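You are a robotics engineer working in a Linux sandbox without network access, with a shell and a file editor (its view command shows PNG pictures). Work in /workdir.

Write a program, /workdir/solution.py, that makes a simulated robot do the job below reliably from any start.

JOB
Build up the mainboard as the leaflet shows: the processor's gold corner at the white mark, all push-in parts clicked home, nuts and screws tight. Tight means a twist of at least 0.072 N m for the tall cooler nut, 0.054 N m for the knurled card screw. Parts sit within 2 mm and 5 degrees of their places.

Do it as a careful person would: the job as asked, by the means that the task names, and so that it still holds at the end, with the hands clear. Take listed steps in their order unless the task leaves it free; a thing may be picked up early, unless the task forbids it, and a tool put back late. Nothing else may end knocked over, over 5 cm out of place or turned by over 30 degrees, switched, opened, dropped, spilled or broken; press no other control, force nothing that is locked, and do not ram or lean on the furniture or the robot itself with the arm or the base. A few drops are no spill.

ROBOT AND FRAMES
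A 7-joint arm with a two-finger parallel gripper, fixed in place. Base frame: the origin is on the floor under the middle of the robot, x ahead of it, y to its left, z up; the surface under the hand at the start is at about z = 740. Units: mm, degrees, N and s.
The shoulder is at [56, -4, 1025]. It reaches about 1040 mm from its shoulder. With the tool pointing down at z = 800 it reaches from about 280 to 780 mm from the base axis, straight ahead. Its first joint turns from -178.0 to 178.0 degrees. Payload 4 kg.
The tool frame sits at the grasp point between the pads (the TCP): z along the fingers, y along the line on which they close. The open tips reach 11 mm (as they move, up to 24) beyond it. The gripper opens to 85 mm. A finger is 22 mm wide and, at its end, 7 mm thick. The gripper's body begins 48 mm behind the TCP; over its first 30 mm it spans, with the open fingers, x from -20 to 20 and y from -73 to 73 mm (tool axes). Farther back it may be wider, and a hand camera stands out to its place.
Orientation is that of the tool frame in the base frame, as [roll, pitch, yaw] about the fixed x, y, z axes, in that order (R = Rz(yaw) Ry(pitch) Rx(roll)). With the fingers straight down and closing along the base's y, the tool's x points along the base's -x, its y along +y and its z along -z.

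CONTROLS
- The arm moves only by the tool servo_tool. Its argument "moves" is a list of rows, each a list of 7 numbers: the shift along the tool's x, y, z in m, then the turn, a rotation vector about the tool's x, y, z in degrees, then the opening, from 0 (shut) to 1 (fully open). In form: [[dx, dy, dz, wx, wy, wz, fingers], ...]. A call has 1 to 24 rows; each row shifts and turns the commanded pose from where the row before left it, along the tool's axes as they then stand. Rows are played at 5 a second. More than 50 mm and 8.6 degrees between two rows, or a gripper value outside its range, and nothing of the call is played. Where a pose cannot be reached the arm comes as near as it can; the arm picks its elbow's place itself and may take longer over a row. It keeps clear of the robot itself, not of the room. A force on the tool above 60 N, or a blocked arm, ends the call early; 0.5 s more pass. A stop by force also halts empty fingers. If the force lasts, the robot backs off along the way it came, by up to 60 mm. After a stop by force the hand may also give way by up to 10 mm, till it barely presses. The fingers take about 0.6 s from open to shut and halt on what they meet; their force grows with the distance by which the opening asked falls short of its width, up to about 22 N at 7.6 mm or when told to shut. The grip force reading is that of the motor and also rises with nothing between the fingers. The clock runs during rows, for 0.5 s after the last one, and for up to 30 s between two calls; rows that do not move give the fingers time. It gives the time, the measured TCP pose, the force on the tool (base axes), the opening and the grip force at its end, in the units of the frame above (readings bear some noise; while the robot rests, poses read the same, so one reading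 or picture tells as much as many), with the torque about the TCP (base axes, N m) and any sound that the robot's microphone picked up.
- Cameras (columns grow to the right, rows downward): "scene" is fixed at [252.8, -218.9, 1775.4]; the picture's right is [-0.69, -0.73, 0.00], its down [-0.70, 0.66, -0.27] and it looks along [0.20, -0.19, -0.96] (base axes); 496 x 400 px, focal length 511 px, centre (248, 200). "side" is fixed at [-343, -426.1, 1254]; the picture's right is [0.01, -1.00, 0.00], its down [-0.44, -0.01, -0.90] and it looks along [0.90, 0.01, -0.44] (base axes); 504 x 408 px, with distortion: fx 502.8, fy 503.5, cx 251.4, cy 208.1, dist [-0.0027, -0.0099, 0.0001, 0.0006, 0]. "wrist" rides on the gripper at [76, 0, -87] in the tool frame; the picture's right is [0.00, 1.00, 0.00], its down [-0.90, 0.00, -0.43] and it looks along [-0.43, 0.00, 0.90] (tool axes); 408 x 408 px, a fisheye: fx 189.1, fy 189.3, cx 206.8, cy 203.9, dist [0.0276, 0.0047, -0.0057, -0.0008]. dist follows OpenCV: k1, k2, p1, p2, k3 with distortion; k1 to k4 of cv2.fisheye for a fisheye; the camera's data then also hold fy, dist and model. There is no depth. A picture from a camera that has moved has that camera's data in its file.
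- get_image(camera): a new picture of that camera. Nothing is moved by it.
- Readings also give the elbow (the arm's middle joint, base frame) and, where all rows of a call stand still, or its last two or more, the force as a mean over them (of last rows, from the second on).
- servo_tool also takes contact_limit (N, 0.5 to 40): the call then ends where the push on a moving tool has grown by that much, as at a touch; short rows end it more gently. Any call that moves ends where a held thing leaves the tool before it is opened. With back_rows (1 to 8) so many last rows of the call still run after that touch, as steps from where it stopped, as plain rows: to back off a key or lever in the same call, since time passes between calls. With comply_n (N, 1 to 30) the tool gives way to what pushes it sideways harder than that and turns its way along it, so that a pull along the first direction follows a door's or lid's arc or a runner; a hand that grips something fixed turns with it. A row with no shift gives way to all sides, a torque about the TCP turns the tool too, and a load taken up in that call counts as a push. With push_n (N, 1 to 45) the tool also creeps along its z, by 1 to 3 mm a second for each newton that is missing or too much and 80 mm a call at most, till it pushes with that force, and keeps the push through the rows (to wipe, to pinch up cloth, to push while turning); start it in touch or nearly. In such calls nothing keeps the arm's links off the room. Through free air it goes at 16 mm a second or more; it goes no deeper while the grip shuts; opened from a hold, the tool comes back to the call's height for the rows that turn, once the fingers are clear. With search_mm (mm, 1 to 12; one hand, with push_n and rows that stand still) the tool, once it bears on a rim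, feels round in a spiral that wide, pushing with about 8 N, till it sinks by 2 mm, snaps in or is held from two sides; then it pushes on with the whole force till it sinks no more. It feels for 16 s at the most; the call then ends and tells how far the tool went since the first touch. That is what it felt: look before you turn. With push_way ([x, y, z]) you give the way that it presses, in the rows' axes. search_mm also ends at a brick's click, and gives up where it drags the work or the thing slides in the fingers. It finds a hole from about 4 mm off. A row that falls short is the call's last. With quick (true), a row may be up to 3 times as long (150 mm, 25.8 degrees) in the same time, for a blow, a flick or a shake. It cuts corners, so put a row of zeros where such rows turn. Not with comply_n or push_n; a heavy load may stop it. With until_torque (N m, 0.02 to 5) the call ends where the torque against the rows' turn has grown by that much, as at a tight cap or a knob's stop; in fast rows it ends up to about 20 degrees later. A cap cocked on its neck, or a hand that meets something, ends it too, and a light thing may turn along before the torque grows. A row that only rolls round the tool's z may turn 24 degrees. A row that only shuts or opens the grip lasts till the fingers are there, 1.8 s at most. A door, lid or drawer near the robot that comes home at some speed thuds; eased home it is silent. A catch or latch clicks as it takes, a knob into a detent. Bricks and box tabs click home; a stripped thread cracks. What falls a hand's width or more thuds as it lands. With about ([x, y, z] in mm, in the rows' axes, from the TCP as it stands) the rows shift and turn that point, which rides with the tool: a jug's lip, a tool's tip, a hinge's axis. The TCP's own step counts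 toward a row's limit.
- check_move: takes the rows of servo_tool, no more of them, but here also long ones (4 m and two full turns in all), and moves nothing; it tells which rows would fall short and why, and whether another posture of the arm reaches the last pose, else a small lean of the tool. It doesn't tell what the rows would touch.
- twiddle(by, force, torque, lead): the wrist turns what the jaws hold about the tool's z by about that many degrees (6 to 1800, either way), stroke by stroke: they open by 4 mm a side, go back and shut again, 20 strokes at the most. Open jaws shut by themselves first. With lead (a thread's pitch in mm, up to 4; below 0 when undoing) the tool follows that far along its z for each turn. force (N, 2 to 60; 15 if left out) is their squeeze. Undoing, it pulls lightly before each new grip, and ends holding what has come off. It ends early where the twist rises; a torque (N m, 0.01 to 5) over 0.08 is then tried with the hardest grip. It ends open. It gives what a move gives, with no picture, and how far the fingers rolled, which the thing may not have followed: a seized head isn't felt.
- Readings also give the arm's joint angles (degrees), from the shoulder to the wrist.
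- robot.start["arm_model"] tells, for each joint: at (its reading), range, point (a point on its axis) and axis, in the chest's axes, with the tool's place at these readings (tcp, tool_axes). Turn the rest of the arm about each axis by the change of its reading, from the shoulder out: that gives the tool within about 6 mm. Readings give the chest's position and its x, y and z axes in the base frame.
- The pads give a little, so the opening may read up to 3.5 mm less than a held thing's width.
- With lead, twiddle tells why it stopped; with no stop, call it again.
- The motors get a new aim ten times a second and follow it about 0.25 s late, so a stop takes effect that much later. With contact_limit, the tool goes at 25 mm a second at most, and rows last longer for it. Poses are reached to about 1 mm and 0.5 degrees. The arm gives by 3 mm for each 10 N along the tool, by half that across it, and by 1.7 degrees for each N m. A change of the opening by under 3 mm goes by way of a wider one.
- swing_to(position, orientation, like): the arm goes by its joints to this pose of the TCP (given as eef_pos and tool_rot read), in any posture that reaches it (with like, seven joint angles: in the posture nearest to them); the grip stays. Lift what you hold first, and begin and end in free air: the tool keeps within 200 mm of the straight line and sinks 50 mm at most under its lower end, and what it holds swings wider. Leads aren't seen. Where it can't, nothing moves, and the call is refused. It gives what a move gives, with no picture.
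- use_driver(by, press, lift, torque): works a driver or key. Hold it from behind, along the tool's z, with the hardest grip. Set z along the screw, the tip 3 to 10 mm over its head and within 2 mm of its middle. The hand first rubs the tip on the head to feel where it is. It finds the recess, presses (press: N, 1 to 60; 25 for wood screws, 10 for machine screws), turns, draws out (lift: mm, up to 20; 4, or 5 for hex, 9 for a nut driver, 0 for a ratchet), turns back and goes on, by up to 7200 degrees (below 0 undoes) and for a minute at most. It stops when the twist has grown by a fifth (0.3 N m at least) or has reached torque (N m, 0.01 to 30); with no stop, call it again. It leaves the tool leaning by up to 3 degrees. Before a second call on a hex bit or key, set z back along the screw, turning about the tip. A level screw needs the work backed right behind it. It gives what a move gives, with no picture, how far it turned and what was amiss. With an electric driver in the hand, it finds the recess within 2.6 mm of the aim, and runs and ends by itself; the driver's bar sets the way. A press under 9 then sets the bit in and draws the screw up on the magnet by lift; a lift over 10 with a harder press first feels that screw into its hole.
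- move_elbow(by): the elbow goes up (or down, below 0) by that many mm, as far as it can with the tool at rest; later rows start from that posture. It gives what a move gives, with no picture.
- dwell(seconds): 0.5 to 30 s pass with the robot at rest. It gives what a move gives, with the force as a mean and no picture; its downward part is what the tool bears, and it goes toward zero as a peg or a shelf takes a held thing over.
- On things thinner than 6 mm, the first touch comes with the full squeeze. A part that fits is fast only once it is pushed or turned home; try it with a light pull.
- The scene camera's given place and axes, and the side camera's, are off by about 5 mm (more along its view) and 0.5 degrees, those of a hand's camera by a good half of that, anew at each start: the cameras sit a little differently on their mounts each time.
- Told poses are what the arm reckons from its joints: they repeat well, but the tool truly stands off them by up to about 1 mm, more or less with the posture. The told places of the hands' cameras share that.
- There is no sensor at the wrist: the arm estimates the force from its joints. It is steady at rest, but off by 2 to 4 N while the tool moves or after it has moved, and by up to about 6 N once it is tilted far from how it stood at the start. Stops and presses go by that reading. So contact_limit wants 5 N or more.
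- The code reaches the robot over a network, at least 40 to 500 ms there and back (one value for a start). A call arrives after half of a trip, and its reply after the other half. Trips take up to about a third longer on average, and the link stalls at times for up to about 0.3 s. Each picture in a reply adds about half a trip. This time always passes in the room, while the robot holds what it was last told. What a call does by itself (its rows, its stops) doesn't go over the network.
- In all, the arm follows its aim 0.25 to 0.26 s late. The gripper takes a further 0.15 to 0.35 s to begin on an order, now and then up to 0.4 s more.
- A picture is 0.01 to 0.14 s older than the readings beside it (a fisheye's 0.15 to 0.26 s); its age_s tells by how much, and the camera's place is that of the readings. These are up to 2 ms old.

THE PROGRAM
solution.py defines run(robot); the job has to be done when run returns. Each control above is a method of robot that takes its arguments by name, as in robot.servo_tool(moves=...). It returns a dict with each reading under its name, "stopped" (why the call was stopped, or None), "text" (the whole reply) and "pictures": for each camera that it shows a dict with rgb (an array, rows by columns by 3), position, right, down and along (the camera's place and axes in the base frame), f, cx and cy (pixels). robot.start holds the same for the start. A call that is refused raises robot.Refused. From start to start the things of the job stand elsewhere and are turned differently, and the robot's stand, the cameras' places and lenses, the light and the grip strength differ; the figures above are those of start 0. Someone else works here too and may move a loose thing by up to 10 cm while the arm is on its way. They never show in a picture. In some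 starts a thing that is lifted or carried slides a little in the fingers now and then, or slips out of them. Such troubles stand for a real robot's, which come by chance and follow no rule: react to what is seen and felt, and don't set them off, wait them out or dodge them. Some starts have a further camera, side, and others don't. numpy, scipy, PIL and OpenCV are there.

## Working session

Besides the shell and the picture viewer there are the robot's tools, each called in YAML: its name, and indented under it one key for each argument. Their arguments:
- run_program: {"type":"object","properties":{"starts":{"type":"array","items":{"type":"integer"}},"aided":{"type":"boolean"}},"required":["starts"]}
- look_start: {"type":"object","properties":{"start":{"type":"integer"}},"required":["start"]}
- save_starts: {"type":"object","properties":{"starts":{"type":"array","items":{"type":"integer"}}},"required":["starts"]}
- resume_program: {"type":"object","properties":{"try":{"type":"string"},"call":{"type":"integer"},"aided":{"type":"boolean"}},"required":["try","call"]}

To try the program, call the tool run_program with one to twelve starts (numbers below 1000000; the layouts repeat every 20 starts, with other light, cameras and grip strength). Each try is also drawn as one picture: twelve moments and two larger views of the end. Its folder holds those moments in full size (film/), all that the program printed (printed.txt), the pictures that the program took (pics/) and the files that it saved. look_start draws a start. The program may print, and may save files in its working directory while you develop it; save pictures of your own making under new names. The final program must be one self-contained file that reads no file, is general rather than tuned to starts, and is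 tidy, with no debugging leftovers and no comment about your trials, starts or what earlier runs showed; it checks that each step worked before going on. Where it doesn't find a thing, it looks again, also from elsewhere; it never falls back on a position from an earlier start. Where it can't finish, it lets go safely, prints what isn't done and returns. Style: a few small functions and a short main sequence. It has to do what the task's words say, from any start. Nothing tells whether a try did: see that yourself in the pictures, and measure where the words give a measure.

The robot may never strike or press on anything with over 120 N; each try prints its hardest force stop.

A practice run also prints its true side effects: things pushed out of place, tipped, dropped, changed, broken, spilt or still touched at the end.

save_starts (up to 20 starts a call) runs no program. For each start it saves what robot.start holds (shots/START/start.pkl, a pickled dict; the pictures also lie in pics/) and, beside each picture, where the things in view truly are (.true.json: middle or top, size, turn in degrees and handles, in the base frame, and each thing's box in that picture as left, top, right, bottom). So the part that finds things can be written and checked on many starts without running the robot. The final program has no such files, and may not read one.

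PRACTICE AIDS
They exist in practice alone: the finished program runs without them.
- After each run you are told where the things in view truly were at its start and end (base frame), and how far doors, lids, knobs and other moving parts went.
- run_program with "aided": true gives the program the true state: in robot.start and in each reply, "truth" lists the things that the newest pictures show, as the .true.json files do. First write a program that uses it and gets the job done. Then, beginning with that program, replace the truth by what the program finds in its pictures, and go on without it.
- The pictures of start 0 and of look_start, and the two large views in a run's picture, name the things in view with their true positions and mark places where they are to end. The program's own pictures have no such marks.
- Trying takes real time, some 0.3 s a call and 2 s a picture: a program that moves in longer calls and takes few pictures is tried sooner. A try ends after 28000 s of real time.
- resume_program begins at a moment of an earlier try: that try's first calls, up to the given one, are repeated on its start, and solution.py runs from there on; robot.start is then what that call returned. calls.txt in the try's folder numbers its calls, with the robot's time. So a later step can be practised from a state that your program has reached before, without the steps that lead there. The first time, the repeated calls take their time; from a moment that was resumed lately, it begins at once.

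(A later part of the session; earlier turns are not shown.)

run_program:
  starts: [132,133,134,135,136,137,138,139,140,141,142,143]

```text
start 132: the program ran to its end; ended at 1955 s after 722 calls; force stops 0; side effects: none; picture: runs/022_start132/film.png
truly, at the start (base frame, mm): processor middle [97.0, -645.0, 763.0], turned -138.0 degrees; processor heat sink middle [451.0, -126.0, 757.0], turned 55.0 degrees; coin cell middle [161.0, -597.0, 763.0], turned -138.0 degrees; beeper middle [267.0, -547.0, 747.0], turned 66.0 degrees; tall cooler nut middle [192.0, -411.0, 762.0], turned -178.0 degrees; tall cooler nut middle [18.0, -517.0, 759.0], turned 73.0 degrees; small cooler fan middle [568.0, -170.0, 747.0], turned -108.0 degrees; square chipset heat sink middle [660.0, -244.0, 748.0], turned -127.0 degrees; long regulator heat sink middle [287.0, -240.0, 751.0], turned -148.0 degrees; long memory card middle [200.0, -665.0, 763.0], turned -124.0 degrees; long memory card middle [227.0, -683.0, 763.0], turned -124.0 degrees; long memory card middle [253.0, -701.0, 763.0], turned -124.0 degrees; graphics card middle [346.0, -456.0, 778.0], turned 120.0 degrees; knurled card screw middle [157.0, -477.0, 751.0], turned -180.0 degrees; network card middle [637.0, -320.0, 754.0], turned -137.0 degrees; knurled card screw middle [115.0, -582.0, 757.0], turned -138.0 degrees
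truly, at the end (base frame, mm): processor middle [340.0, -485.0, 759.0], turned -135.0 degrees; processor heat sink middle [341.0, -485.0, 778.0], turned -135.0 degrees; coin cell middle [353.0, -285.0, 756.0], turned -29.0 degrees; beeper middle [317.0, -320.0, 760.0], turned 103.0 degrees; tall cooler nut middle [380.0, -445.0, 785.0], turned 58.0 degrees; tall cooler nut middle [301.0, -524.0, 785.0], turned -72.0 degrees; small cooler fan middle [341.0, -485.0, 799.0], turned -135.0 degrees; square chipset heat sink middle [367.0, -330.0, 761.0], turned 45.0 degrees; long regulator heat sink middle [377.0, -521.0, 764.0], turned 45.0 degrees; long memory card middle [296.0, -430.0, 767.0], turned -135.0 degrees; long memory card middle [282.0, -416.0, 767.0], turned -135.0 degrees; long memory card middle [267.0, -402.0, 767.0], turned -135.0 degrees; graphics card middle [439.0, -432.0, 789.0], turned -135.0 degrees; knurled card screw middle [536.0, -443.0, 830.0], turned 123.0 degrees; network card middle [504.0, -411.0, 789.0], turned -135.0 degrees; knurled card screw middle [493.0, -486.0, 830.0], turned -148.0 degrees
the graphics card slipped out of the hand; looking again
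t1955

start 133: the program ran to its end; ended at 3601 s after 1489 calls; force stops 0; side effects: none; picture: runs/022_start133/film.png
truly, at the start (base frame, mm): processor middle [200.0, -524.0, 763.0], turned -143.0 degrees; processor heat sink middle [562.0, -74.0, 757.0], turned -135.0 degrees; coin cell middle [268.0, -481.0, 763.0], turned -143.0 degrees; beeper middle [299.0, -251.0, 747.0], turned -151.0 degrees; tall cooler nut middle [260.0, -265.0, 759.0], turned 94.0 degrees; tall cooler nut middle [159.0, -343.0, 759.0], turned 5.0 degrees; small cooler fan middle [528.0, -6.0, 747.0], turned 153.0 degrees; square chipset heat sink middle [714.0, -102.0, 748.0], turned 74.0 degrees; long regulator heat sink middle [401.0, -119.0, 751.0], turned -40.0 degrees; long memory card middle [319.0, -561.0, 763.0], turned -132.0 degrees; long memory card middle [342.0, -583.0, 763.0], turned -132.0 degrees; long memory card middle [366.0, -604.0, 763.0], turned -132.0 degrees; graphics card middle [402.0, -253.0, 763.0], turned 75.0 degrees; knurled card screw middle [259.0, -436.0, 757.0], turned -143.0 degrees; network card middle [504.0, -301.0, 770.0], turned -36.0 degrees; knurled card screw middle [223.0, -463.0, 757.0], turned -143.0 degrees
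truly, at the end (base frame, mm): processor middle [446.0, -379.0, 759.0], turned -135.0 degrees; processor heat sink middle [447.0, -378.0, 778.0], turned -135.0 degrees; coin cell middle [459.0, -179.0, 756.0], turned 45.0 degrees; beeper middle [424.0, -214.0, 760.0], turned -112.0 degrees; tall cooler nut middle [486.0, -339.0, 785.0], turned 81.0 degrees; tall cooler nut middle [406.0, -418.0, 785.0], turned -173.0 degrees; small cooler fan middle [447.0, -378.0, 799.0], turned 45.0 degrees; square chipset heat sink middle [473.0, -224.0, 761.0], turned 45.0 degrees; long regulator heat sink middle [483.0, -415.0, 764.0], turned -135.0 degrees; long memory card middle [402.0, -324.0, 767.0], turned -135.0 degrees; long memory card middle [388.0, -310.0, 767.0], turned -135.0 degrees; long memory card middle [373.0, -296.0, 767.0], turned -135.0 degrees; graphics card middle [545.0, -327.0, 789.0], turned -135.0 degrees; knurled card screw middle [580.0, 9.0, 746.0], turned -167.0 degrees; network card middle [610.0, -305.0, 789.0], turned -135.0 degrees; knurled card screw middle [642.0, -337.0, 830.0], turned -96.0 degrees
the chipset sink is not where it was; looking again
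the screw is not where it was; looking again
the screw did not go home; looking again
the hand missed the screw; looking again
the hand missed the screw; looking again
the screw could not be grasped where it lay; looking again
the hand missed the screw; looking again
the hand missed the screw; looking again
the screw could not be grasped where it lay; looking again
the screw lay awkwardly; looking again
CAP; not done: ['screw']
t3601

start 134: the program ran to its end; ended at 2293 s after 868 calls; force stops 1, the hardest at 60 N; side effects: none; picture: runs/022_start134/film.png
truly, at the start (base frame, mm): processor middle [90.0, -642.0, 763.0], turned -138.0 degrees; processor heat sink middle [465.0, -131.0, 757.0], turned 20.0 degrees; coin cell middle [154.0, -593.0, 763.0], turned -138.0 degrees; beeper middle [313.0, -554.0, 758.0], turned -57.0 degrees; tall cooler nut middle [111.0, -428.0, 759.0], turned -79.0 degrees; tall cooler nut middle [79.0, -547.0, 763.0], turned -138.0 degrees; small cooler fan middle [355.0, -205.0, 747.0], turned -177.0 degrees; square chipset heat sink middle [734.0, -321.0, 748.0], turned -96.0 degrees; long regulator heat sink middle [270.0, -262.0, 751.0], turned 75.0 degrees; long memory card middle [178.0, -678.0, 763.0], turned -127.0 degrees; long memory card middle [203.0, -698.0, 763.0], turned -127.0 degrees; long memory card middle [229.0, -717.0, 763.0], turned -127.0 degrees; graphics card middle [546.0, -295.0, 760.0], turned -64.0 degrees; knurled card screw middle [239.0, -538.0, 751.0], turned -49.0 degrees; network card middle [345.0, -455.0, 776.0], turned 39.0 degrees; knurled card screw middle [108.0, -579.0, 757.0], turned -138.0 degrees
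truly, at the end (base frame, mm): processor middle [340.0, -484.0, 759.0], turned -135.0 degrees; processor heat sink middle [340.0, -485.0, 778.0], turned -135.0 degrees; coin cell middle [353.0, -285.0, 756.0], turned -45.0 degrees; beeper middle [317.0, -320.0, 760.0], turned -138.0 degrees; tall cooler nut middle [380.0, -445.0, 785.0], turned 133.0 degrees; tall cooler nut middle [300.0, -524.0, 785.0], turned -166.0 degrees; small cooler fan middle [340.0, -485.0, 799.0], turned 135.0 degrees; square chipset heat sink middle [367.0, -330.0, 761.0], turned 45.0 degrees; long regulator heat sink middle [377.0, -521.0, 764.0], turned 45.0 degrees; long memory card middle [296.0, -430.0, 767.0], turned -135.0 degrees; long memory card middle [282.0, -416.0, 767.0], turned -135.0 degrees; long memory card middle [267.0, -402.0, 767.0], turned -135.0 degrees; graphics card middle [439.0, -433.0, 789.0], turned -135.0 degrees; knurled card screw middle [493.0, -486.0, 830.0], turned -11.0 degrees; network card middle [504.0, -411.0, 789.0], turned -135.0 degrees; knurled card screw middle [536.0, -443.0, 830.0], turned -124.0 degrees
the network card did not go home; looking again
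the arm did not get where it was sent; looking again
t2293

start 135: the program ran to its end; ended at 1993 s after 775 calls; force stops 0; side effects: none; picture: runs/022_start135/film.png
truly, at the start (base frame, mm): processor middle [75.0, -690.0, 763.0], turned -138.0 degrees; processor heat sink middle [400.0, -273.0, 757.0], turned -142.0 degrees; coin cell middle [139.0, -642.0, 763.0], turned -138.0 degrees; beeper middle [260.0, -812.0, 747.0], turned -23.0 degrees; tall cooler nut middle [103.0, -480.0, 759.0], turned 79.0 degrees; tall cooler nut middle [64.0, -596.0, 763.0], turned -138.0 degrees; small cooler fan middle [597.0, -259.0, 747.0], turned 110.0 degrees; square chipset heat sink middle [487.0, -168.0, 748.0], turned 36.0 degrees; long regulator heat sink middle [182.0, -436.0, 751.0], turned -125.0 degrees; long memory card middle [217.0, -691.0, 763.0], turned -134.0 degrees; long memory card middle [240.0, -714.0, 763.0], turned -134.0 degrees; long memory card middle [263.0, -736.0, 763.0], turned -134.0 degrees; graphics card middle [345.0, -340.0, 753.0], turned 169.0 degrees; knurled card screw middle [223.0, -611.0, 746.0], turned -51.0 degrees; network card middle [547.0, -541.0, 775.0], turned -166.0 degrees; knurled card screw middle [93.0, -628.0, 757.0], turned -138.0 degrees
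truly, at the end (base frame, mm): processor middle [340.0, -556.0, 759.0], turned -135.0 degrees; processor heat sink middle [341.0, -556.0, 778.0], turned 45.0 degrees; coin cell middle [353.0, -356.0, 756.0], turned -134.0 degrees; beeper middle [317.0, -391.0, 760.0], turned -55.0 degrees; tall cooler nut middle [380.0, -515.0, 785.0], turned 79.0 degrees; tall cooler nut middle [301.0, -595.0, 785.0], turned -160.0 degrees; small cooler fan middle [341.0, -556.0, 799.0], turned -45.0 degrees; square chipset heat sink middle [367.0, -401.0, 761.0], turned 45.0 degrees; long regulator heat sink middle [377.0, -592.0, 764.0], turned -135.0 degrees; long memory card middle [296.0, -501.0, 767.0], turned -135.0 degrees; long memory card middle [281.0, -486.0, 767.0], turned -135.0 degrees; long memory card middle [268.0, -473.0, 767.0], turned -135.0 degrees; graphics card middle [439.0, -503.0, 789.0], turned -135.0 degrees; knurled card screw middle [493.0, -556.0, 830.0], turned -171.0 degrees; network card middle [504.0, -481.0, 789.0], turned -135.0 degrees; knurled card screw middle [536.0, -513.0, 830.0], turned 2.0 degrees
the arm did not get where it was sent; looking again
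t1993

start 136: the program ran to its end; ended at 1868 s after 685 calls; force stops 0; side effects: none; picture: runs/022_start136/film.png
truly, at the start (base frame, mm): processor middle [111.0, -640.0, 763.0], turned -138.0 degrees; processor heat sink middle [425.0, -144.0, 757.0], turned -132.0 degrees; coin cell middle [175.0, -592.0, 763.0], turned -138.0 degrees; beeper middle [44.0, -677.0, 747.0], turned -41.0 degrees; tall cooler nut middle [160.0, -395.0, 759.0], turned -117.0 degrees; tall cooler nut middle [66.0, -469.0, 759.0], turned 144.0 degrees; small cooler fan middle [560.0, -148.0, 747.0], turned 121.0 degrees; square chipset heat sink middle [653.0, -271.0, 748.0], turned -157.0 degrees; long regulator heat sink middle [359.0, -227.0, 751.0], turned -21.0 degrees; long memory card middle [209.0, -679.0, 763.0], turned -138.0 degrees; long memory card middle [231.0, -703.0, 763.0], turned -138.0 degrees; long memory card middle [252.0, -727.0, 763.0], turned -138.0 degrees; graphics card middle [413.0, -462.0, 766.0], turned -67.0 degrees; knurled card screw middle [241.0, -542.0, 751.0], turned 132.0 degrees; network card middle [459.0, -296.0, 756.0], turned -155.0 degrees; knurled card screw middle [129.0, -578.0, 757.0], turned -138.0 degrees
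truly, at the end (base frame, mm): processor middle [340.0, -485.0, 759.0], turned -135.0 degrees; processor heat sink middle [340.0, -484.0, 778.0], turned 46.0 degrees; coin cell middle [353.0, -285.0, 756.0], turned 135.0 degrees; beeper middle [317.0, -320.0, 760.0], turned -151.0 degrees; tall cooler nut middle [380.0, -445.0, 785.0], turned 94.0 degrees; tall cooler nut middle [300.0, -524.0, 785.0], turned 35.0 degrees; small cooler fan middle [340.0, -484.0, 799.0], turned 45.0 degrees; square chipset heat sink middle [367.0, -330.0, 761.0], turned 45.0 degrees; long regulator heat sink middle [377.0, -521.0, 764.0], turned -135.0 degrees; long memory card middle [296.0, -430.0, 767.0], turned -135.0 degrees; long memory card middle [282.0, -416.0, 767.0], turned -135.0 degrees; long memory card middle [267.0, -402.0, 767.0], turned -135.0 degrees; graphics card middle [439.0, -433.0, 789.0], turned -135.0 degrees; knurled card screw middle [493.0, -486.0, 830.0], turned 104.0 degrees; network card middle [504.0, -411.0, 789.0], turned -135.0 degrees; knurled card screw middle [536.0, -443.0, 830.0], turned -31.0 degrees
the memory card slipped out of the hand; looking again
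t1868

start 137: the program ran to its end; ended at 3003 s after 1350 calls; force stops 0; side effects: none; picture: runs/022_start137/film.png
truly, at the start (base frame, mm): processor middle [194.0, -620.0, 763.0], turned -133.0 degrees; processor heat sink middle [492.0, -181.0, 757.0], turned -126.0 degrees; coin cell middle [253.0, -566.0, 763.0], turned -133.0 degrees; beeper middle [85.0, -537.0, 747.0], turned -28.0 degrees; tall cooler nut middle [151.0, -441.0, 759.0], turned -19.0 degrees; tall cooler nut middle [188.0, -420.0, 759.0], turned -178.0 degrees; small cooler fan middle [564.0, -64.0, 747.0], turned 32.0 degrees; square chipset heat sink middle [638.0, -460.0, 748.0], turned 136.0 degrees; long regulator heat sink middle [437.0, -140.0, 751.0], turned 45.0 degrees; long memory card middle [309.0, -685.0, 763.0], turned -131.0 degrees; long memory card middle [333.0, -707.0, 763.0], turned -131.0 degrees; long memory card middle [357.0, -728.0, 763.0], turned -131.0 degrees; graphics card middle [419.0, -500.0, 776.0], turned 83.0 degrees; knurled card screw middle [283.0, -353.0, 751.0], turned -39.0 degrees; network card middle [654.0, -217.0, 753.0], turned -119.0 degrees; knurled card screw middle [206.0, -556.0, 757.0], turned -133.0 degrees
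truly, at the end (base frame, mm): processor middle [410.0, -484.0, 759.0], turned -135.0 degrees; processor heat sink middle [411.0, -485.0, 778.0], turned -135.0 degrees; coin cell middle [423.0, -285.0, 756.0], turned 46.0 degrees; beeper middle [388.0, -320.0, 760.0], turned -120.0 degrees; tall cooler nut middle [371.0, -524.0, 785.0], turned -178.0 degrees; tall cooler nut middle [450.0, -445.0, 785.0], turned 12.0 degrees; small cooler fan middle [411.0, -485.0, 799.0], turned 45.0 degrees; square chipset heat sink middle [438.0, -330.0, 761.0], turned -135.0 degrees; long regulator heat sink middle [447.0, -521.0, 764.0], turned 45.0 degrees; long memory card middle [366.0, -430.0, 767.0], turned -135.0 degrees; long memory card middle [352.0, -416.0, 767.0], turned -135.0 degrees; long memory card middle [338.0, -402.0, 767.0], turned -135.0 degrees; graphics card middle [510.0, -433.0, 789.0], turned -135.0 degrees; knurled card screw middle [563.0, -486.0, 830.0], turned -40.0 degrees; network card middle [574.0, -411.0, 789.0], turned -135.0 degrees; knurled card screw middle [607.0, -443.0, 830.0], turned -131.0 degrees
the processor slipped out of the hand; looking again
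the hand missed the processor; looking again
the hand missed the processor; looking again
the hand missed the processor; looking again
the processor could not be grasped where it lay; looking again
the hand missed the processor; looking again
the processor could not be grasped where it lay; looking again
the network card hung askew in the hand; looking again
the network card did not stay where it was put; looking again
t3003

start 138: the program ran to its end; ended at 2014 s after 753 calls; force stops 0; side effects: none; picture: runs/022_start138/film.png
truly, at the start (base frame, mm): processor middle [85.0, -580.0, 763.0], turned -135.0 degrees; processor heat sink middle [374.0, -155.0, 757.0], turned -53.0 degrees; coin cell middle [146.0, -528.0, 763.0], turned -135.0 degrees; beeper middle [322.0, -578.0, 750.0], turned 45.0 degrees; tall cooler nut middle [110.0, -368.0, 759.0], turned 63.0 degrees; tall cooler nut middle [-24.0, -466.0, 759.0], turned -34.0 degrees; small cooler fan middle [468.0, -80.0, 747.0], turned -113.0 degrees; square chipset heat sink middle [698.0, -296.0, 748.0], turned -33.0 degrees; long regulator heat sink middle [275.0, -186.0, 751.0], turned 161.0 degrees; long memory card middle [140.0, -631.0, 763.0], turned -143.0 degrees; long memory card middle [159.0, -656.0, 763.0], turned -143.0 degrees; long memory card middle [179.0, -682.0, 763.0], turned -143.0 degrees; graphics card middle [553.0, -138.0, 756.0], turned 157.0 degrees; knurled card screw middle [175.0, -436.0, 754.0], turned -113.0 degrees; network card middle [539.0, -377.0, 755.0], turned 66.0 degrees; knurled card screw middle [99.0, -516.0, 757.0], turned -135.0 degrees
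truly, at the end (base frame, mm): processor middle [305.0, -449.0, 759.0], turned -135.0 degrees; processor heat sink middle [304.0, -449.0, 778.0], turned -135.0 degrees; coin cell middle [317.0, -250.0, 756.0], turned -45.0 degrees; beeper middle [282.0, -285.0, 760.0], turned 26.0 degrees; tall cooler nut middle [344.0, -409.0, 785.0], turned -97.0 degrees; tall cooler nut middle [265.0, -489.0, 785.0], turned -41.0 degrees; small cooler fan middle [304.0, -449.0, 799.0], turned 45.0 degrees; square chipset heat sink middle [332.0, -295.0, 761.0], turned 46.0 degrees; long regulator heat sink middle [341.0, -486.0, 764.0], turned -135.0 degrees; long memory card middle [261.0, -395.0, 768.0], turned -135.0 degrees; long memory card middle [246.0, -381.0, 767.0], turned -135.0 degrees; long memory card middle [232.0, -367.0, 767.0], turned -135.0 degrees; graphics card middle [404.0, -397.0, 789.0], turned -135.0 degrees; knurled card screw middle [457.0, -451.0, 830.0], turned -36.0 degrees; network card middle [468.0, -376.0, 789.0], turned -135.0 degrees; knurled card screw middle [501.0, -407.0, 830.0], turned -100.0 degrees
the screw would not go in; looking again
t2014

start 139: the program ran to its end; ended at 2369 s after 859 calls; force stops 0; side effects: none; picture: runs/022_start139/film.png
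truly, at the start (base frame, mm): processor middle [181.0, -529.0, 763.0], turned -140.0 degrees; processor heat sink middle [428.0, -109.0, 757.0], turned -92.0 degrees; coin cell middle [247.0, -483.0, 763.0], turned -140.0 degrees; beeper middle [256.0, -231.0, 747.0], turned 110.0 degrees; tall cooler nut middle [261.0, -273.0, 759.0], turned -38.0 degrees; tall cooler nut middle [173.0, -434.0, 763.0], turned -140.0 degrees; small cooler fan middle [569.0, -88.0, 747.0], turned 158.0 degrees; square chipset heat sink middle [880.0, -266.0, 748.0], turned -61.0 degrees; long regulator heat sink middle [623.0, 10.0, 751.0], turned -172.0 degrees; long memory card middle [378.0, -572.0, 763.0], turned -140.0 degrees; long memory card middle [398.0, -596.0, 763.0], turned -140.0 degrees; long memory card middle [419.0, -621.0, 763.0], turned -140.0 degrees; graphics card middle [725.0, -334.0, 747.0], turned 41.0 degrees; knurled card screw middle [258.0, -319.0, 751.0], turned 90.0 degrees; network card middle [467.0, -368.0, 787.0], turned 167.0 degrees; knurled card screw middle [200.0, -467.0, 757.0], turned -140.0 degrees
truly, at the end (base frame, mm): processor middle [446.0, -379.0, 759.0], turned -135.0 degrees; processor heat sink middle [446.0, -378.0, 778.0], turned -135.0 degrees; coin cell middle [459.0, -179.0, 756.0], turned 46.0 degrees; beeper middle [424.0, -214.0, 760.0], turned 16.0 degrees; tall cooler nut middle [486.0, -339.0, 785.0], turned -137.0 degrees; tall cooler nut middle [406.0, -418.0, 785.0], turned -164.0 degrees; small cooler fan middle [446.0, -378.0, 799.0], turned 135.0 degrees; square chipset heat sink middle [473.0, -224.0, 761.0], turned -135.0 degrees; long regulator heat sink middle [483.0, -415.0, 764.0], turned 45.0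 degrees; long memory card middle [402.0, -324.0, 767.0], turned -135.0 degrees; long memory card middle [388.0, -310.0, 767.0], turned -135.0 degrees; long memory card middle [373.0, -296.0, 767.0], turned -135.0 degrees; graphics card middle [545.0, -327.0, 789.0], turned -135.0 degrees; knurled card screw middle [642.0, -337.0, 830.0], turned 104.0 degrees; network card middle [610.0, -305.0, 789.0], turned -135.0 degrees; knurled card screw middle [599.0, -380.0, 830.0], turned -120.0 degrees
the processor slipped out of the hand; looking again
the arm did not get where it was sent; looking again
the network card hung askew in the hand; looking again
t2369

start 140: the program ran to its end; ended at 2283 s after 698 calls; force stops 0; side effects: none; picture: runs/022_start140/film.png
truly, at the start (base frame, mm): processor middle [226.0, -580.0, 763.0], turned -135.0 degrees; processor heat sink middle [560.0, -167.0, 757.0], turned -136.0 degrees; coin cell middle [288.0, -528.0, 763.0], turned -135.0 degrees; beeper middle [417.0, -505.0, 758.0], turned -14.0 degrees; tall cooler nut middle [242.0, -411.0, 759.0], turned -170.0 degrees; tall cooler nut middle [180.0, -435.0, 759.0], turned 159.0 degrees; small cooler fan middle [716.0, -157.0, 747.0], turned 141.0 degrees; square chipset heat sink middle [558.0, -65.0, 748.0], turned -154.0 degrees; long regulator heat sink middle [443.0, -147.0, 751.0], turned -8.0 degrees; long memory card middle [367.0, -633.0, 763.0], turned -133.0 degrees; long memory card middle [390.0, -655.0, 763.0], turned -133.0 degrees; long memory card middle [414.0, -677.0, 763.0], turned -133.0 degrees; graphics card middle [708.0, -334.0, 785.0], turned -22.0 degrees; knurled card screw middle [321.0, -460.0, 751.0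], turned -151.0 degrees; network card middle [373.0, -281.0, 761.0], turned -68.0 degrees; knurled card screw middle [287.0, -586.0, 746.0], turned 45.0 degrees
truly, at the end (base frame, mm): processor middle [447.0, -449.0, 759.0], turned -135.0 degrees; processor heat sink middle [447.0, -449.0, 778.0], turned -134.0 degrees; coin cell middle [459.0, -250.0, 756.0], turned 44.0 degrees; beeper middle [424.0, -285.0, 760.0], turned -104.0 degrees; tall cooler nut middle [407.0, -489.0, 785.0], turned -18.0 degrees; tall cooler nut middle [486.0, -409.0, 785.0], turned -19.0 degrees; small cooler fan middle [447.0, -449.0, 799.0], turned 135.0 degrees; square chipset heat sink middle [473.0, -295.0, 761.0], turned -135.0 degrees; long regulator heat sink middle [483.0, -486.0, 764.0], turned 45.0 degrees; long memory card middle [402.0, -395.0, 767.0], turned -135.0 degrees; long memory card middle [388.0, -381.0, 767.0], turned -135.0 degrees; long memory card middle [374.0, -367.0, 767.0], turned -135.0 degrees; graphics card middle [545.0, -397.0, 789.0], turned -135.0 degrees; knurled card screw middle [599.0, -450.0, 830.0], turned 145.0 degrees; network card middle [610.0, -375.0, 789.0], turned -135.0 degrees; knurled card screw middle [642.0, -407.0, 830.0], turned 150.0 degrees
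the network card is caught; looking again
t2283

start 141: the program ran to its end; ended at 2143 s after 804 calls; force stops 0; side effects: none; picture: runs/022_start141/film.png
truly, at the start (base frame, mm): processor middle [105.0, -635.0, 763.0], turned -130.0 degrees; processor heat sink middle [373.0, -192.0, 757.0], turned 28.0 degrees; coin cell middle [162.0, -578.0, 763.0], turned -130.0 degrees; beeper middle [259.0, -530.0, 748.0], turned -51.0 degrees; tall cooler nut middle [117.0, -409.0, 759.0], turned -126.0 degrees; tall cooler nut middle [58.0, -452.0, 759.0], turned -106.0 degrees; small cooler fan middle [587.0, -184.0, 747.0], turned -135.0 degrees; square chipset heat sink middle [730.0, -325.0, 748.0], turned -175.0 degrees; long regulator heat sink middle [485.0, -107.0, 751.0], turned 56.0 degrees; long memory card middle [208.0, -691.0, 763.0], turned -138.0 degrees; long memory card middle [230.0, -715.0, 763.0], turned -138.0 degrees; long memory card middle [251.0, -739.0, 763.0], turned -138.0 degrees; graphics card middle [491.0, -342.0, 758.0], turned -153.0 degrees; knurled card screw middle [196.0, -499.0, 751.0], turned 49.0 degrees; network card middle [585.0, -247.0, 761.0], turned 56.0 degrees; knurled card screw middle [114.0, -570.0, 757.0], turned -130.0 degrees
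truly, at the end (base frame, mm): processor middle [340.0, -484.0, 759.0], turned -135.0 degrees; processor heat sink middle [340.0, -485.0, 778.0], turned -135.0 degrees; coin cell middle [353.0, -285.0, 756.0], turned -135.0 degrees; beeper middle [317.0, -320.0, 760.0], turned 139.0 degrees; tall cooler nut middle [300.0, -524.0, 785.0], turned 73.0 degrees; tall cooler nut middle [380.0, -445.0, 785.0], turned 50.0 degrees; small cooler fan middle [340.0, -485.0, 799.0], turned 135.0 degrees; square chipset heat sink middle [367.0, -330.0, 761.0], turned 45.0 degrees; long regulator heat sink middle [377.0, -521.0, 764.0], turned -135.0 degrees; long memory card middle [296.0, -430.0, 767.0], turned -135.0 degrees; long memory card middle [282.0, -416.0, 767.0], turned -135.0 degrees; long memory card middle [267.0, -402.0, 767.0], turned -135.0 degrees; graphics card middle [439.0, -433.0, 789.0], turned -135.0 degrees; knurled card screw middle [493.0, -486.0, 830.0], turned 151.0 degrees; network card middle [504.0, -411.0, 789.0], turned -135.0 degrees; knurled card screw middle [536.0, -443.0, 830.0], turned -170.0 degrees
the beeper is not where it was; looking again
the hand missed the regulator sink; looking again
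t2143

start 142: the program ran to its end; ended at 2229 s after 741 calls; force stops 0; side effects: none; picture: runs/022_start142/film.png
truly, at the start (base frame, mm): processor middle [74.0, -598.0, 763.0], turned -140.0 degrees; processor heat sink middle [464.0, -41.0, 757.0], turned 133.0 degrees; coin cell middle [140.0, -551.0, 763.0], turned -140.0 degrees; beeper middle [-3.0, -557.0, 760.0], turned -74.0 degrees; tall cooler nut middle [142.0, -333.0, 759.0], turned 134.0 degrees; tall cooler nut middle [81.0, -389.0, 759.0], turned 175.0 degrees; small cooler fan middle [439.0, -201.0, 747.0], turned -50.0 degrees; square chipset heat sink middle [614.0, -177.0, 748.0], turned 142.0 degrees; long regulator heat sink middle [314.0, -136.0, 751.0], turned 84.0 degrees; long memory card middle [225.0, -639.0, 763.0], turned -164.0 degrees; long memory card middle [234.0, -669.0, 763.0], turned -164.0 degrees; long memory card middle [243.0, -700.0, 763.0], turned -164.0 degrees; graphics card middle [370.0, -392.0, 770.0], turned 48.0 degrees; knurled card screw middle [245.0, -506.0, 754.0], turned -115.0 degrees; network card middle [550.0, -250.0, 756.0], turned -55.0 degrees; knurled card screw middle [115.0, -409.0, 751.0], turned -78.0 degrees
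truly, at the end (base frame, mm): processor middle [305.0, -449.0, 759.0], turned -135.0 degrees; processor heat sink middle [305.0, -449.0, 778.0], turned 45.0 degrees; coin cell middle [317.0, -250.0, 756.0], turned 135.0 degrees; beeper middle [282.0, -285.0, 760.0], turned -88.0 degrees; tall cooler nut middle [344.0, -409.0, 785.0], turned 26.0 degrees; tall cooler nut middle [265.0, -489.0, 785.0], turned 175.0 degrees; small cooler fan middle [305.0, -449.0, 799.0], turned -135.0 degrees; square chipset heat sink middle [332.0, -295.0, 761.0], turned -135.0 degrees; long regulator heat sink middle [342.0, -486.0, 764.0], turned -135.0 degrees; long memory card middle [260.0, -395.0, 767.0], turned -135.0 degrees; long memory card middle [246.0, -381.0, 767.0], turned -135.0 degrees; long memory card middle [232.0, -367.0, 767.0], turned -135.0 degrees; graphics card middle [404.0, -397.0, 789.0], turned -135.0 degrees; knurled card screw middle [457.0, -450.0, 830.0], turned -6.0 degrees; network card middle [468.0, -375.0, 789.0], turned -135.0 degrees; knurled card screw middle [501.0, -407.0, 830.0], turned -80.0 degrees
the hand missed the processor sink; looking again
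the screw did not stay where it was put; looking again
t2229

start 143: the program ran to its end; ended at 2091 s after 693 calls; force stops 0; side effects: none; picture: runs/022_start143/film.png
truly, at the start (base frame, mm): processor middle [56.0, -632.0, 763.0], turned -133.0 degrees; processor heat sink middle [384.0, -180.0, 757.0], turned -130.0 degrees; coin cell middle [115.0, -578.0, 763.0], turned -133.0 degrees; beeper middle [100.0, -757.0, 747.0], turned -114.0 degrees; tall cooler nut middle [57.0, -439.0, 759.0], turned -38.0 degrees; tall cooler nut middle [-58.0, -499.0, 759.0], turned -8.0 degrees; small cooler fan middle [632.0, -401.0, 747.0], turned 80.0 degrees; square chipset heat sink middle [485.0, -121.0, 748.0], turned 97.0 degrees; long regulator heat sink middle [159.0, -316.0, 751.0], turned -161.0 degrees; long memory card middle [165.0, -672.0, 763.0], turned -134.0 degrees; long memory card middle [188.0, -694.0, 763.0], turned -134.0 degrees; long memory card middle [211.0, -716.0, 763.0], turned -134.0 degrees; graphics card middle [454.0, -507.0, 751.0], turned -40.0 degrees; knurled card screw middle [98.0, -535.0, 757.0], turned -133.0 degrees; network card middle [399.0, -339.0, 758.0], turned -147.0 degrees; knurled card screw middle [68.0, -568.0, 757.0], turned -133.0 degrees
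truly, at the end (base frame, mm): processor middle [269.0, -484.0, 759.0], turned -135.0 degrees; processor heat sink middle [269.0, -485.0, 778.0], turned 45.0 degrees; coin cell middle [282.0, -285.0, 756.0], turned 135.0 degrees; beeper middle [247.0, -320.0, 760.0], turned 13.0 degrees; tall cooler nut middle [309.0, -445.0, 785.0], turned -77.0 degrees; tall cooler nut middle [230.0, -524.0, 785.0], turned 14.0 degrees; small cooler fan middle [269.0, -485.0, 799.0], turned 45.0 degrees; square chipset heat sink middle [296.0, -330.0, 761.0], turned 45.0 degrees; long regulator heat sink middle [306.0, -521.0, 764.0], turned 45.0 degrees; long memory card middle [225.0, -430.0, 767.0], turned -135.0 degrees; long memory card middle [211.0, -416.0, 767.0], turned -135.0 degrees; long memory card middle [197.0, -402.0, 767.0], turned -135.0 degrees; graphics card middle [369.0, -433.0, 789.0], turned -135.0 degrees; knurled card screw middle [465.0, -443.0, 830.0], turned 12.0 degrees; network card middle [433.0, -411.0, 789.0], turned -135.0 degrees; knurled card screw middle [422.0, -486.0, 830.0], turned 121.0 degrees
the screw is not where it was; looking again
the screw did not stay where it was put; looking again
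t2091
```

```bash
cd /workdir/runs; grep -v "^   #" 022_start133/log.txt | grep -A200 "DONE graphics" | cut -c1-175 | head -100
```

```text
DONE graphics card t1522
PLAN screw [269.  -70.3  17.3] up [-0.0, -0.0, 1.0] -> seat cost 0.0+0.4+0.4 w12.8 z [-0.0, -0.0, -1.0] out 1 [] cpu 1
confirm screw True q0.66 moved [ 0.3  0.2 -0.5] [ 0.1 -0.1 -0.1]
CLOSE screw w12.8 overlap 10.0 at [269.4 -70.   42.2] z [-0.0, -0.0, -1.0] y [0.99, -0.14, -0.0]
held screw slide 1.0 q0.35 [-0.9  0.2 -0.3] [ 0.  -0.3  0. ]
INSTALL screw seat tool at [-116.7  138.3  114.4] z [-0.0, 0.01, -1.0]
entered True
DONE screw t1742
PLAN screw [224.3 -64.   17.3] up [0.0, -0.0, 1.0] -> seat cost 0.0+0.4+0.4 w12.8 z [-0.0, -0.0, -1.0] out 1 [] cpu 1
confirm screw False q0.02 moved [0. 0. 0.] [0. 0. 0.]
SAID the screw is not where it was; looking again
TROUBLE screw
found screw [244.9 -51.5  26.9] [-0.01, 0.0, -1.0] mark 83 pics 18 cpu 20 TRUE []
PLAN screw [244.9 -51.5  24. ] up [-0.0, 0.0, -1.0] -> [444.  -95.2  10.9] cost 2.2+1.3+3.1 w12.8 z [-0.57, 0.42, -0.71] out 0 [] cpu 3
confirm screw True q0.38 moved [0.6 0.1 3.3] [-0.  -0.2 -0. ]
CLOSE screw w12.8 overlap 5.3 at [257.6 -60.2  39.2] z [-0.57, 0.42, -0.71] y [-0.59, -0.81, 0.0]
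held screw slide 2.2 q0.26 [-0.9 -0.1 -1.5] [ 0.   7.2 -0. ]
confirm screw True q0.35 moved [ 1.4  0.4 -1.8] [ 0.2 -1.2  0.2]
PLAN screw [445.3 -94.7   6.4] up [0.0, 1.0, -0.0] -> [ 458.8 -148.4   11.1] cost 1.6+1.0+0.6 w12.8 z [-0.0, -0.0, -1.0] out 0 [] cpu 2
confirm screw True q0.43 moved [ 1.6 -1.7  0.2] [-0.1  0.6  0. ]
CLOSE screw w12.8 overlap 6.9 at [436.8 -90.   26. ] z [-0.0, -0.0, -1.0] y [-0.54, -0.84, 0.0]
held screw slide 0.0 q0.00 [0. 0. 0.] [-0.  0.  0.]
confirm screw True q0.56 moved [ -0.5  -0.1 -10.1] [-0.  0. -0.]
PLAN screw [ 458.  -148.5    1. ] up [-0.0, -0.0, 1.0] -> seat cost 0.0+0.8+0.4 w12.8 z [0.0, 0.0, -1.0] out 0 [] cpu 2
confirm screw True q0.61 moved [ 0.2 -0.2  0.2] [0.1 0.  0. ]
CLOSE screw w12.8 overlap 10.0 at [ 458.2 -148.8   26.7] z [0.0, 0.0, -1.0] y [0.8, -0.59, -0.0]
held screw slide 0.6 q0.29 [-0.6  0.1 -0.1] [ 0.  -0.1 -0. ]
INSTALL screw seat tool at [-56.3 138.7 114.9] z [0.0, -0.0, -1.0]
entered False
held screw slide 0.8 q0.30 [-0.7  0.2 -0.2] [ 0.1  0.3 -0. ]
INSTALL screw seat tool at [-56.7 139.1 114.6] z [0.01, -0.0, -1.0]
entered True
SAID the screw did not go home; looking again
TROUBLE screw
stock; cpu 262 [('tray', 535), ('rack', 72), ('stan', 369), ('beep', 239), ('regu', 350), ('chip', 525), ('proc', 277), ('nut', 89), ('nut', 94), ('fan', 209), ('netw', 110), 
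found screw [-79.1  64.   29.2] [0.0, 1.0, 0.1] mark 11 pics 24 cpu 61 TRUE []
PLAN screw [-79.1  64.   29.2] up [0.0, 1.0, 0.1] -> [-278.8 -180.1    6.5] cost 4.5+0.6+0.5 w22.0 z [-0.01, 0.1, -1.0] out 0 [] cpu 4
confirm screw True q0.17 moved [ 0.2 -0.1 -0.3] [ 2.   2.2 -1.5]
CLOSE screw w22.0 overlap 4.5 at [-84.8  62.5  50.2] z [-0.0, 0.04, -1.0] y [0.08, -1.0, -0.04]
SAID the hand missed the screw; looking again
TROUBLE screw
found screw [-78.5  64.6  28.1] [0.0, 1.0, -0.02] mark 18 pics 2 cpu 1 TRUE []
PLAN screw [-78.5  64.6  28.1] up [0.0, 1.0, -0.02] -> [-291.9 -180.1    6.5] cost 8.2+4.2+0.3 w22.0 z [0.13, -0.02, -0.99] out 0 [] cpu 3
confirm screw False q0.12 moved [0. 0. 0.] [-0.  0.  0.]
CLOSE screw w22.0 overlap 2.0 at [-80.4  65.2  54.4] z [0.13, -0.02, -0.99] y [0.03, -1.0, 0.02]
SAID the hand missed the screw; looking again
TROUBLE screw
found screw [-78.6  64.7  28.4] [-0.0, 1.0, -0.05] mark 18 pics 2 cpu 1 TRUE []
PLAN screw [-78.6  64.7  28.4] up [-0.0, 1.0, -0.05] -> [-311.  -180.2    6.5] cost 8.9+7.5+0.3 w22.0 z [0.13, -0.05, -0.99] out 0 [] cpu 2
RESCUE screw [-78.6  64.7  28.4] [-0.0, 1.0, -0.05]
DRAG screw [  5.8 -17.4   1. ]
dragged by [  4.3 -14.2   0. ]
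SAID the screw could not be grasped where it lay; looking again
TROUBLE screw
stock; cpu 326 [('tray', 535), ('rack', 72), ('stan', 369), ('beep', 239), ('regu', 350), ('chip', 525), ('proc', 277), ('nut', 89), ('nut', 94), ('fan', 209), ('netw', 110), 
found screw [-78.5  58.   27.9] [0.0, 1.0, -0.05] mark 9 pics 24 cpu 45 TRUE []
PLAN screw [-78.5  58.   27.9] up [0.0, 1.0, -0.05] -> [-265.  -164.4    6.5] cost 4.0+6.2+0.5 w22.0 z [-0.0, -0.05, -1.0] out 0 [] cpu 4
confirm screw True q0.25 moved [ 0.   0.3 -0. ] [-0. -0. -0.]
CLOSE screw w22.0 overlap 4.5 at [-78.5  59.4  49.2] z [-0.0, -0.05, -1.0] y [0.01, 1.0, -0.05]
SAID the hand missed the screw; looking again
TROUBLE screw
stock; cpu 372 [('tray', 535), ('rack', 72), ('stan', 369), ('beep', 239), ('regu', 350), ('chip', 525), ('proc', 277), ('nut', 89), ('nut', 94), ('fan', 209), ('netw', 110), 
found screw [16.9 29.6 59.3] [-0.0, -0.08, 1.0] mark 7 pics 24 cpu 41 TRUE []
PLAN screw [16.9 29.6 62. ] up [-0.12, -0.37, 0.92] -> [ 220.2 -108.8   20.6] cost 1.2+1.1+0.3 w12.8 z [0.58, 0.16, -0.8] out 0 [] cpu 3
RESCUE screw [16.9 29.6 62. ] [-0.12, -0.37, 0.92]
confirm screw True q0.18 moved [-0.   0.2 -1.5] [ 2.7 -1.   0.7]
CLOSE screw w12.8 overlap 7.8 at [12.1 12.6 82.8] z [-0.06, 0.69, -0.72] y [-0.4, -0.68, -0.62]
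SAID the hand missed the screw; looking again
TROUBLE screw
stock; cpu 436 [('tray', 535), ('rack', 72), ('stan', 369), ('beep', 239), ('regu', 350), ('chip', 525), ('proc', 277), ('nut', 89), ('nut', 94), ('fan', 209), ('netw', 110), 
found screw [15.  27.3 59.2] [0.0, 1.0, 0.05] mark 5 pics 24 cpu 54 TRUE []
PLAN screw NO PICK [15.  27.3 57.2] up [0.03, 0.93, 0.35]
RESCUE screw [15.  27.3 57.2] [0.03, 0.93, 0.35]
DRAG screw [ 1.1 12.7  3.5]
dragged by [-2.4 11.  -0. ]
SAID the screw could not be grasped where it lay; looking again
TROUBLE screw
stock; cpu 498 [('tray', 535), ('rack', 72), ('stan', 369), ('beep', 239), ('regu', 350), ('chip', 525), ('proc', 277), ('nut', 89), ('nut', 94), ('fan', 209), ('netw', 110), 
found screw [-62.8 132.5  94.3] [-0.19, -0.05, 0.98] mark 30 pics 20 cpu 54 TRUE []
PLAN screw [-62.8 132.5  94.5] up [0.0, 0.0, 1.0] -> seat cost 0.0+0.3+0.4 w12.8 z [-0.0, -0.0, -1.0] out 0 [] cpu 1
RESCUE screw [-62.8 132.5  94.5] [0.0, 0.0, 1.0]
confirm screw True q0.20 moved [-0.1 -0.1 -0.4] [0. 0. 0.]
CLOSE screw w12.8 overlap 10.0 at [-62.9 132.4 120. ] z [-0.0, -0.0, -1.0] y [0.6, -0.8, -0.0]
SAID the screw lay awkwardly; looking again
TROUBLE screw
found screw [-319.3 -149.2   11.4] [-0.05, 0.0, -1.0] mark 179 pics 2 cpu 1 TRUE []
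PLAN screw [-319.3 -149.2   11.1] up [-0.0, -0.0, -1.0] -> [-316.7 -151.7   11. ] cost 2.2+1.3+3.4 w12.8 z [-0.7, 0.12, -0.71] out 0 [] cpu 3
confirm screw True q0.66 moved [ 0.3  0.4 -0.2] [-0.   0.1 -0. ]
CLOSE screw w12.8 overlap 5.0 at [-304.2 -151.3   26.2] z [-0.7, 0.12, -0.71] y [-0.17, -0.99, -0.0]
held screw slide 1.5 q0.54 [-1.4 -0.4 -0.2] [ 0.   0.9 -0. ]
confirm screw True q0.57 moved [ 0.4  1.3 -4.3] [-0.9 -0.2 -0.2]
PLAN screw [-316.4 -150.6    6.5] up [0.0, 1.0, -0.0] -> [-313.  -175.    11.1] cost 1.6+1.0+0.6 w12.8 z [0.0, -0.0, -1.0] out 0 [] cpu 3
confirm screw True q0.73 moved [ 0.1 -0.   0.1] [-2.  -0.5 -0.7]
CLOSE screw w12.8 overlap 6.9 at [-322.6 -160.8   26.1] z [-0.0, 0.0, -1.0] y [0.85, -0.53, -0.0]
SAID CAP; not done: ['screw']
SAID t3601
cpu 522.741722314
```

```bash
cd /workdir/runs && for n in 134 135 139; do echo "== $n"; grep -B9 -A3 "did not get where" 022_start$n/log.txt | cut -c1-260; done; echo; grep -B32 "network card did not go home" 022_start134/log.txt | grep -v dwell | cut -c1-220
```

```text
== 134
   #669 t1588 servo_tool 6  [-276.4   17.8  319.4] F [-0.5 -0.9 -0.5] Tz 0.08 w 1.7 j3 66 
   #670 t1590 swing_to 0  [-170.2   94.2  338.9] F [-0.9 -1.3 -1.2] Tz 0.0 w 1.7 j3 45 
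   #671 t1592 swing_to 0  [-92.4 110.4 309.8] F [ 0.2 -1.1 -0.6] Tz -0.04 w 1.7 j3 23 
   #672 t1595 swing_to 0  [-48.1 103.  355.1] F [ 1.1  0.8 -1. ] Tz -0.23 w 1.7 j3 2 
   #673 t1597 servo_tool 6  [-47.  100.9 150.8] F [-11.6  13.2  42.4] Tz -0.16 w 1.7 j3 1 
   #674 t1598 dwell 0  [-47.  100.9 150.8] F [-11.3  13.   42. ] Tz -0.21 w 1.7 j3 1 
   #675 t1599 servo_tool 1  [-47.8 102.9 151.5] F [ 1.  -0.1  2.6] Tz -0.18 w 1.7 j3 1 
   #676 t1600 swing_to 0  [-47.5 102.4 176.2] F [ 1.6  0.1 -0.1] Tz 0.01 w 1.7 j3 1 
   #677 t1601 servo_tool 2  [-47.5 101.8 151.7] F [ 0.9 -0.3  1.1] Tz -0.13 w 1.7 j3 1 stops so far: 1, the hardest at 60 N | stopped in row 2: the force on the tool passed its limit at 60 N (the readings are from after the stop); the commanded pose is now the
SAID the arm did not get where it was sent; looking again
   #678 t1602 dwell 0  [-47.6 102.1 151.7] F [ 0.7 -0.2  0.2] Tz -0.15 w 1.7 j3 1 stops so far: 1, the hardest at 60 N
   #679 t1604 servo_tool 2 {'contact_limit': 6} [-47.4 102.8 151.7] F [ 0.4 -0.3  0.8] Tz -0.26 w 1.7 j3 1 stops so far: 1, the hardest at 60 N | stopped in row 1: contact
   #680 t1605 servo_tool 3  [-47.5 102.2 151.5] F [ 0.9 -0.2  0.2] Tz -0.28 w 13.9 j3 1 stops so far: 1, the hardest at 60 N
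== 135
   #496 t1213 dwell 0  [-108.3   94.8  139.4] F [-8.6  6.5 21.8] Tz 0.17 w 1.5 j3 -10 
   #497 t1214 servo_tool 1  [-107.7   95.8  162.1] F [-1.1 -0.6  1.1] Tz 0.26 w 1.5 j3 -12 
   #498 t1216 swing_to 0  [-108.2   95.7  177.4] F [-2.4  0.2  0.3] Tz 0.21 w 1.5 j3 0 
   #499 t1216 servo_tool 2  [-108.2   95.3  138.4] F [-6.9  7.9 20.9] Tz 0.12 w 1.5 j3 -1 
   #500 t1218 dwell 0  [-108.2   95.1  138.3] F [-7.   8.4 20.8] Tz 0.09 w 1.5 j3 -1 
   #501 t1218 servo_tool 1  [-108.4   96.9  165.4] F [-0.8  0.7  0. ] Tz 0.14 w 1.5 j3 -0 
   #502 t1219 swing_to 0  [-108.7   95.5  177.6] F [-1.6 -0.5  0.1] Tz 0.17 w 1.5 j3 0 
   #503 t1220 servo_tool 2  [-108.2   95.3  137. ] F [-6.4  5.7 19.4] Tz 0.2 w 1.5 j3 -1 
   #504 t1221 dwell 0  [-108.2   95.3  137. ] F [-6.4  5.9 19.6] Tz 0.21 w 1.5 j3 -1 
SAID the arm did not get where it was sent; looking again
   #505 t1222 dwell 0  [-108.2   95.2  136.9] F [-6.6  5.9 19.7] Tz 0.2 w 1.5 j3 -1 
   #506 t1224 servo_tool 2 {'contact_limit': 6} [-108.2   94.6  134.2] F [-2.1  1.6  3.5] Tz 0.05 w 1.5 j3 -1 stopped in row 1: contact
   #507 t1225 servo_tool 3  [-108.2   94.5  134.1] F [-0.6 -0.5 -0.2] Tz 0.1 w 14.1 j3 -1 
== 139
   #590 t1548 dwell 0  [-115.    69.1  122.7] F [ 6.4  5.2 14.5] Tz 0.06 w 1.6 j3 -35 
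   #591 t1549 servo_tool 1  [-108.2   67.3  125.5] F [2.5 0.5 2.4] Tz 0.11 w 1.6 j3 -34 
   #592 t1552 swing_to 0  [-108.6   67.3  134.6] F [ 1.9 -0.2  1.5] Tz 0.08 w 1.6 j3 -0 
   #593 t1553 servo_tool 1  [-111.1   69.7  123.7] F [ 3.1  1.3 16.7] Tz 0.12 w 1.6 j3 -1 
   #594 t1554 dwell 0  [-111.1   69.5  123.7] F [ 2.9  0.9 16.5] Tz 0.12 w 1.6 j3 -1 
   #595 t1555 servo_tool 1  [-111.1   69.5  123.7] F [ 2.9  0.9 16.6] Tz 0.12 w 1.6 j3 -1 
   #596 t1556 swing_to 0  [-110.9   68.4  124. ] F [4.7 1.4 8.1] Tz 0.15 w 1.6 j3 -1 
   #597 t1557 servo_tool 1  [-110.9   69.4  123.9] F [ 3.2  2.2 16.2] Tz 0.16 w 1.6 j3 -1 
   #598 t1558 dwell 0  [-110.9   69.3  123.9] F [ 3.3  1.8 15.9] Tz 0.16 w 1.6 j3 -1 
SAID the arm did not get where it was sent; looking again
   #599 t1559 dwell 0  [-110.9   69.4  123.9] F [ 3.3  1.8 16. ] Tz 0.16 w 1.6 j3 -1 
   #600 t1561 servo_tool 1 {'contact_limit': 15} [-109.    68.1  138.5] F [ 1.9 -1.1 -0.5] Tz 0.12 w 1.6 j3 -1 
   #601 t1562 servo_tool 1  [-108.5   67.1  174.8] F [2.6 0.8 1.8] Tz 0.07 w 1.6 j3 -1 

   #489 t1284 servo_tool 1  [ 422.6 -250.     2.4] F [-1.4 -0.4  1. ] Tz 0.39 w 13.7 j3 -0 
   #490 t1286 servo_tool 3  [ 422.5 -250.1    2.2] F [-1.3 -0.5  1.2] Tz 0.35 w 1.7 j3 -1 
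   #491 t1288 servo_tool 1 {'contact_limit': 15} [ 422.2 -250.3   27.5] F [-2.   0.3  0.1] Tz 0.3 w 1.7 j3 -1 
   #492 t1293 servo_tool 24  [ 41.1 -17.1 168.9] F [0.1 1.6 0.6] Tz -0.12 w 1.7 j3 8 
   #493 t1296 servo_tool 10  [-107.6   71.9  124.6] F [-4.8  6.8 10.6] Tz -0.03 w 1.7 j3 18 
   #495 t1298 servo_tool 2  [-107.1   73.9  165.7] F [ 1.6 -0.6 -0.9] Tz -0.12 w 1.7 j3 18 
   #496 t1300 swing_to 0  [-108.6   72.4  172.2] F [ 0.9  0.5 -0.2] Tz -0.13 w 1.7 j3 1 
   #497 t1301 servo_tool 2  [-108.6   71.1  122.1] F [-2.2  3.8  6.8] Tz -0.04 w 1.7 j3 1 
   #499 picture 72
held network card slide 0.0 q0.01 [0. 0. 0.] [-0.  0. -0.]
   #500 t1305 servo_tool 1 {'contact_limit': 8} [-108.6   69.6  102.2] F [-3.9  6.6 10.6] Tz -0.16 w 1.7 j3 1 
   #502 t1307 servo_tool 1  [-109.    69.7  101.5] F [-6.6  8.1 10.9] Tz -0.08 w 1.7 j3 1 
INSTALL network card seat tool at [-108.8   71.7   88.8] z [-0.0, 0.01, -1.0]
   #503 t1308 servo_tool 1 {'contact_limit': 6} [-108.6   69.9   99.8] F [ 1.  -0.1  1.1] Tz -0.13 w 1.7 j3 1 stopped in row 1: contact
   #504 t1312 servo_tool 6 {'push_n': 24, 'search_mm': 4} [-108.9   66.    84.9] F [-1.   1.5  1.4] Tz -0.15 w 1.7 j3 1 the tool went since the first touch: [-2.4, 2.1, -13.3] | stopped in row 6: it sank and bears again,
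   #505 t1314 servo_tool 6 {'push_n': 24} [-109.1   66.6   82.8] F [-8.4  8.7 22.4] Tz -0.09 w 1.7 j3 1 
   #507 t1316 servo_tool 1  [-109.1   67.    82.5] F [-5.1  6.  16.6] Tz -0.11 w 1.7 j3 1 
entered True
   #508 t1318 servo_tool 3  [-109.1   67.    81.6] F [ 0.7  0.8 -0.6] Tz -0.22 w 13.9 j3 1 
   #509 t1319 servo_tool 1  [-109.1   67.6  106.1] F [ 1.   0.4 -0.3] Tz -0.2 w 13.9 j3 2 
   #510 t1323 servo_tool 14  [-109.6   68.7  116.5] F [ 2.1 -1.4  5.8] Tz -0.13 w 2.4 j3 26 
   #512 t1325 servo_tool 1  [-108.8   68.   116.6] F [ 2.1 -0.7  9.3] Tz -0.1 w 2.9 j3 26 
   #513 t1326 servo_tool 1 {'contact_limit': 6} [-109.2   68.   116.7] F [ 3.2 -2.5  0.4] Tz -0.07 w 2.9 j3 26 stopped in row 1: contact
   #514 t1328 servo_tool 6 {'push_n': 15} [-108.9   67.9  116.4] F [ 0.8  0.  15.3] Tz -0.05 w 2.9 j3 26 
   #515 t1330 servo_tool 6 {'push_n': 28} [-106.2   69.9  116.1] F [-1.6  0.5 27.7] Tz -0.2 w 2.4 j3 26 
   #516 t1332 servo_tool 6 {'push_n': 42} [-101.9   71.5  114.6] F [-5.6 -1.3 41.6] Tz -0.17 w 2.4 j3 26 
   #517 t1333 servo_tool 1  [-105.3   68.   114.4] F [-1.9 -3.6 12.8] Tz -0.23 w 2.9 j3 26 
SAID the network card did not go home; looking again
```

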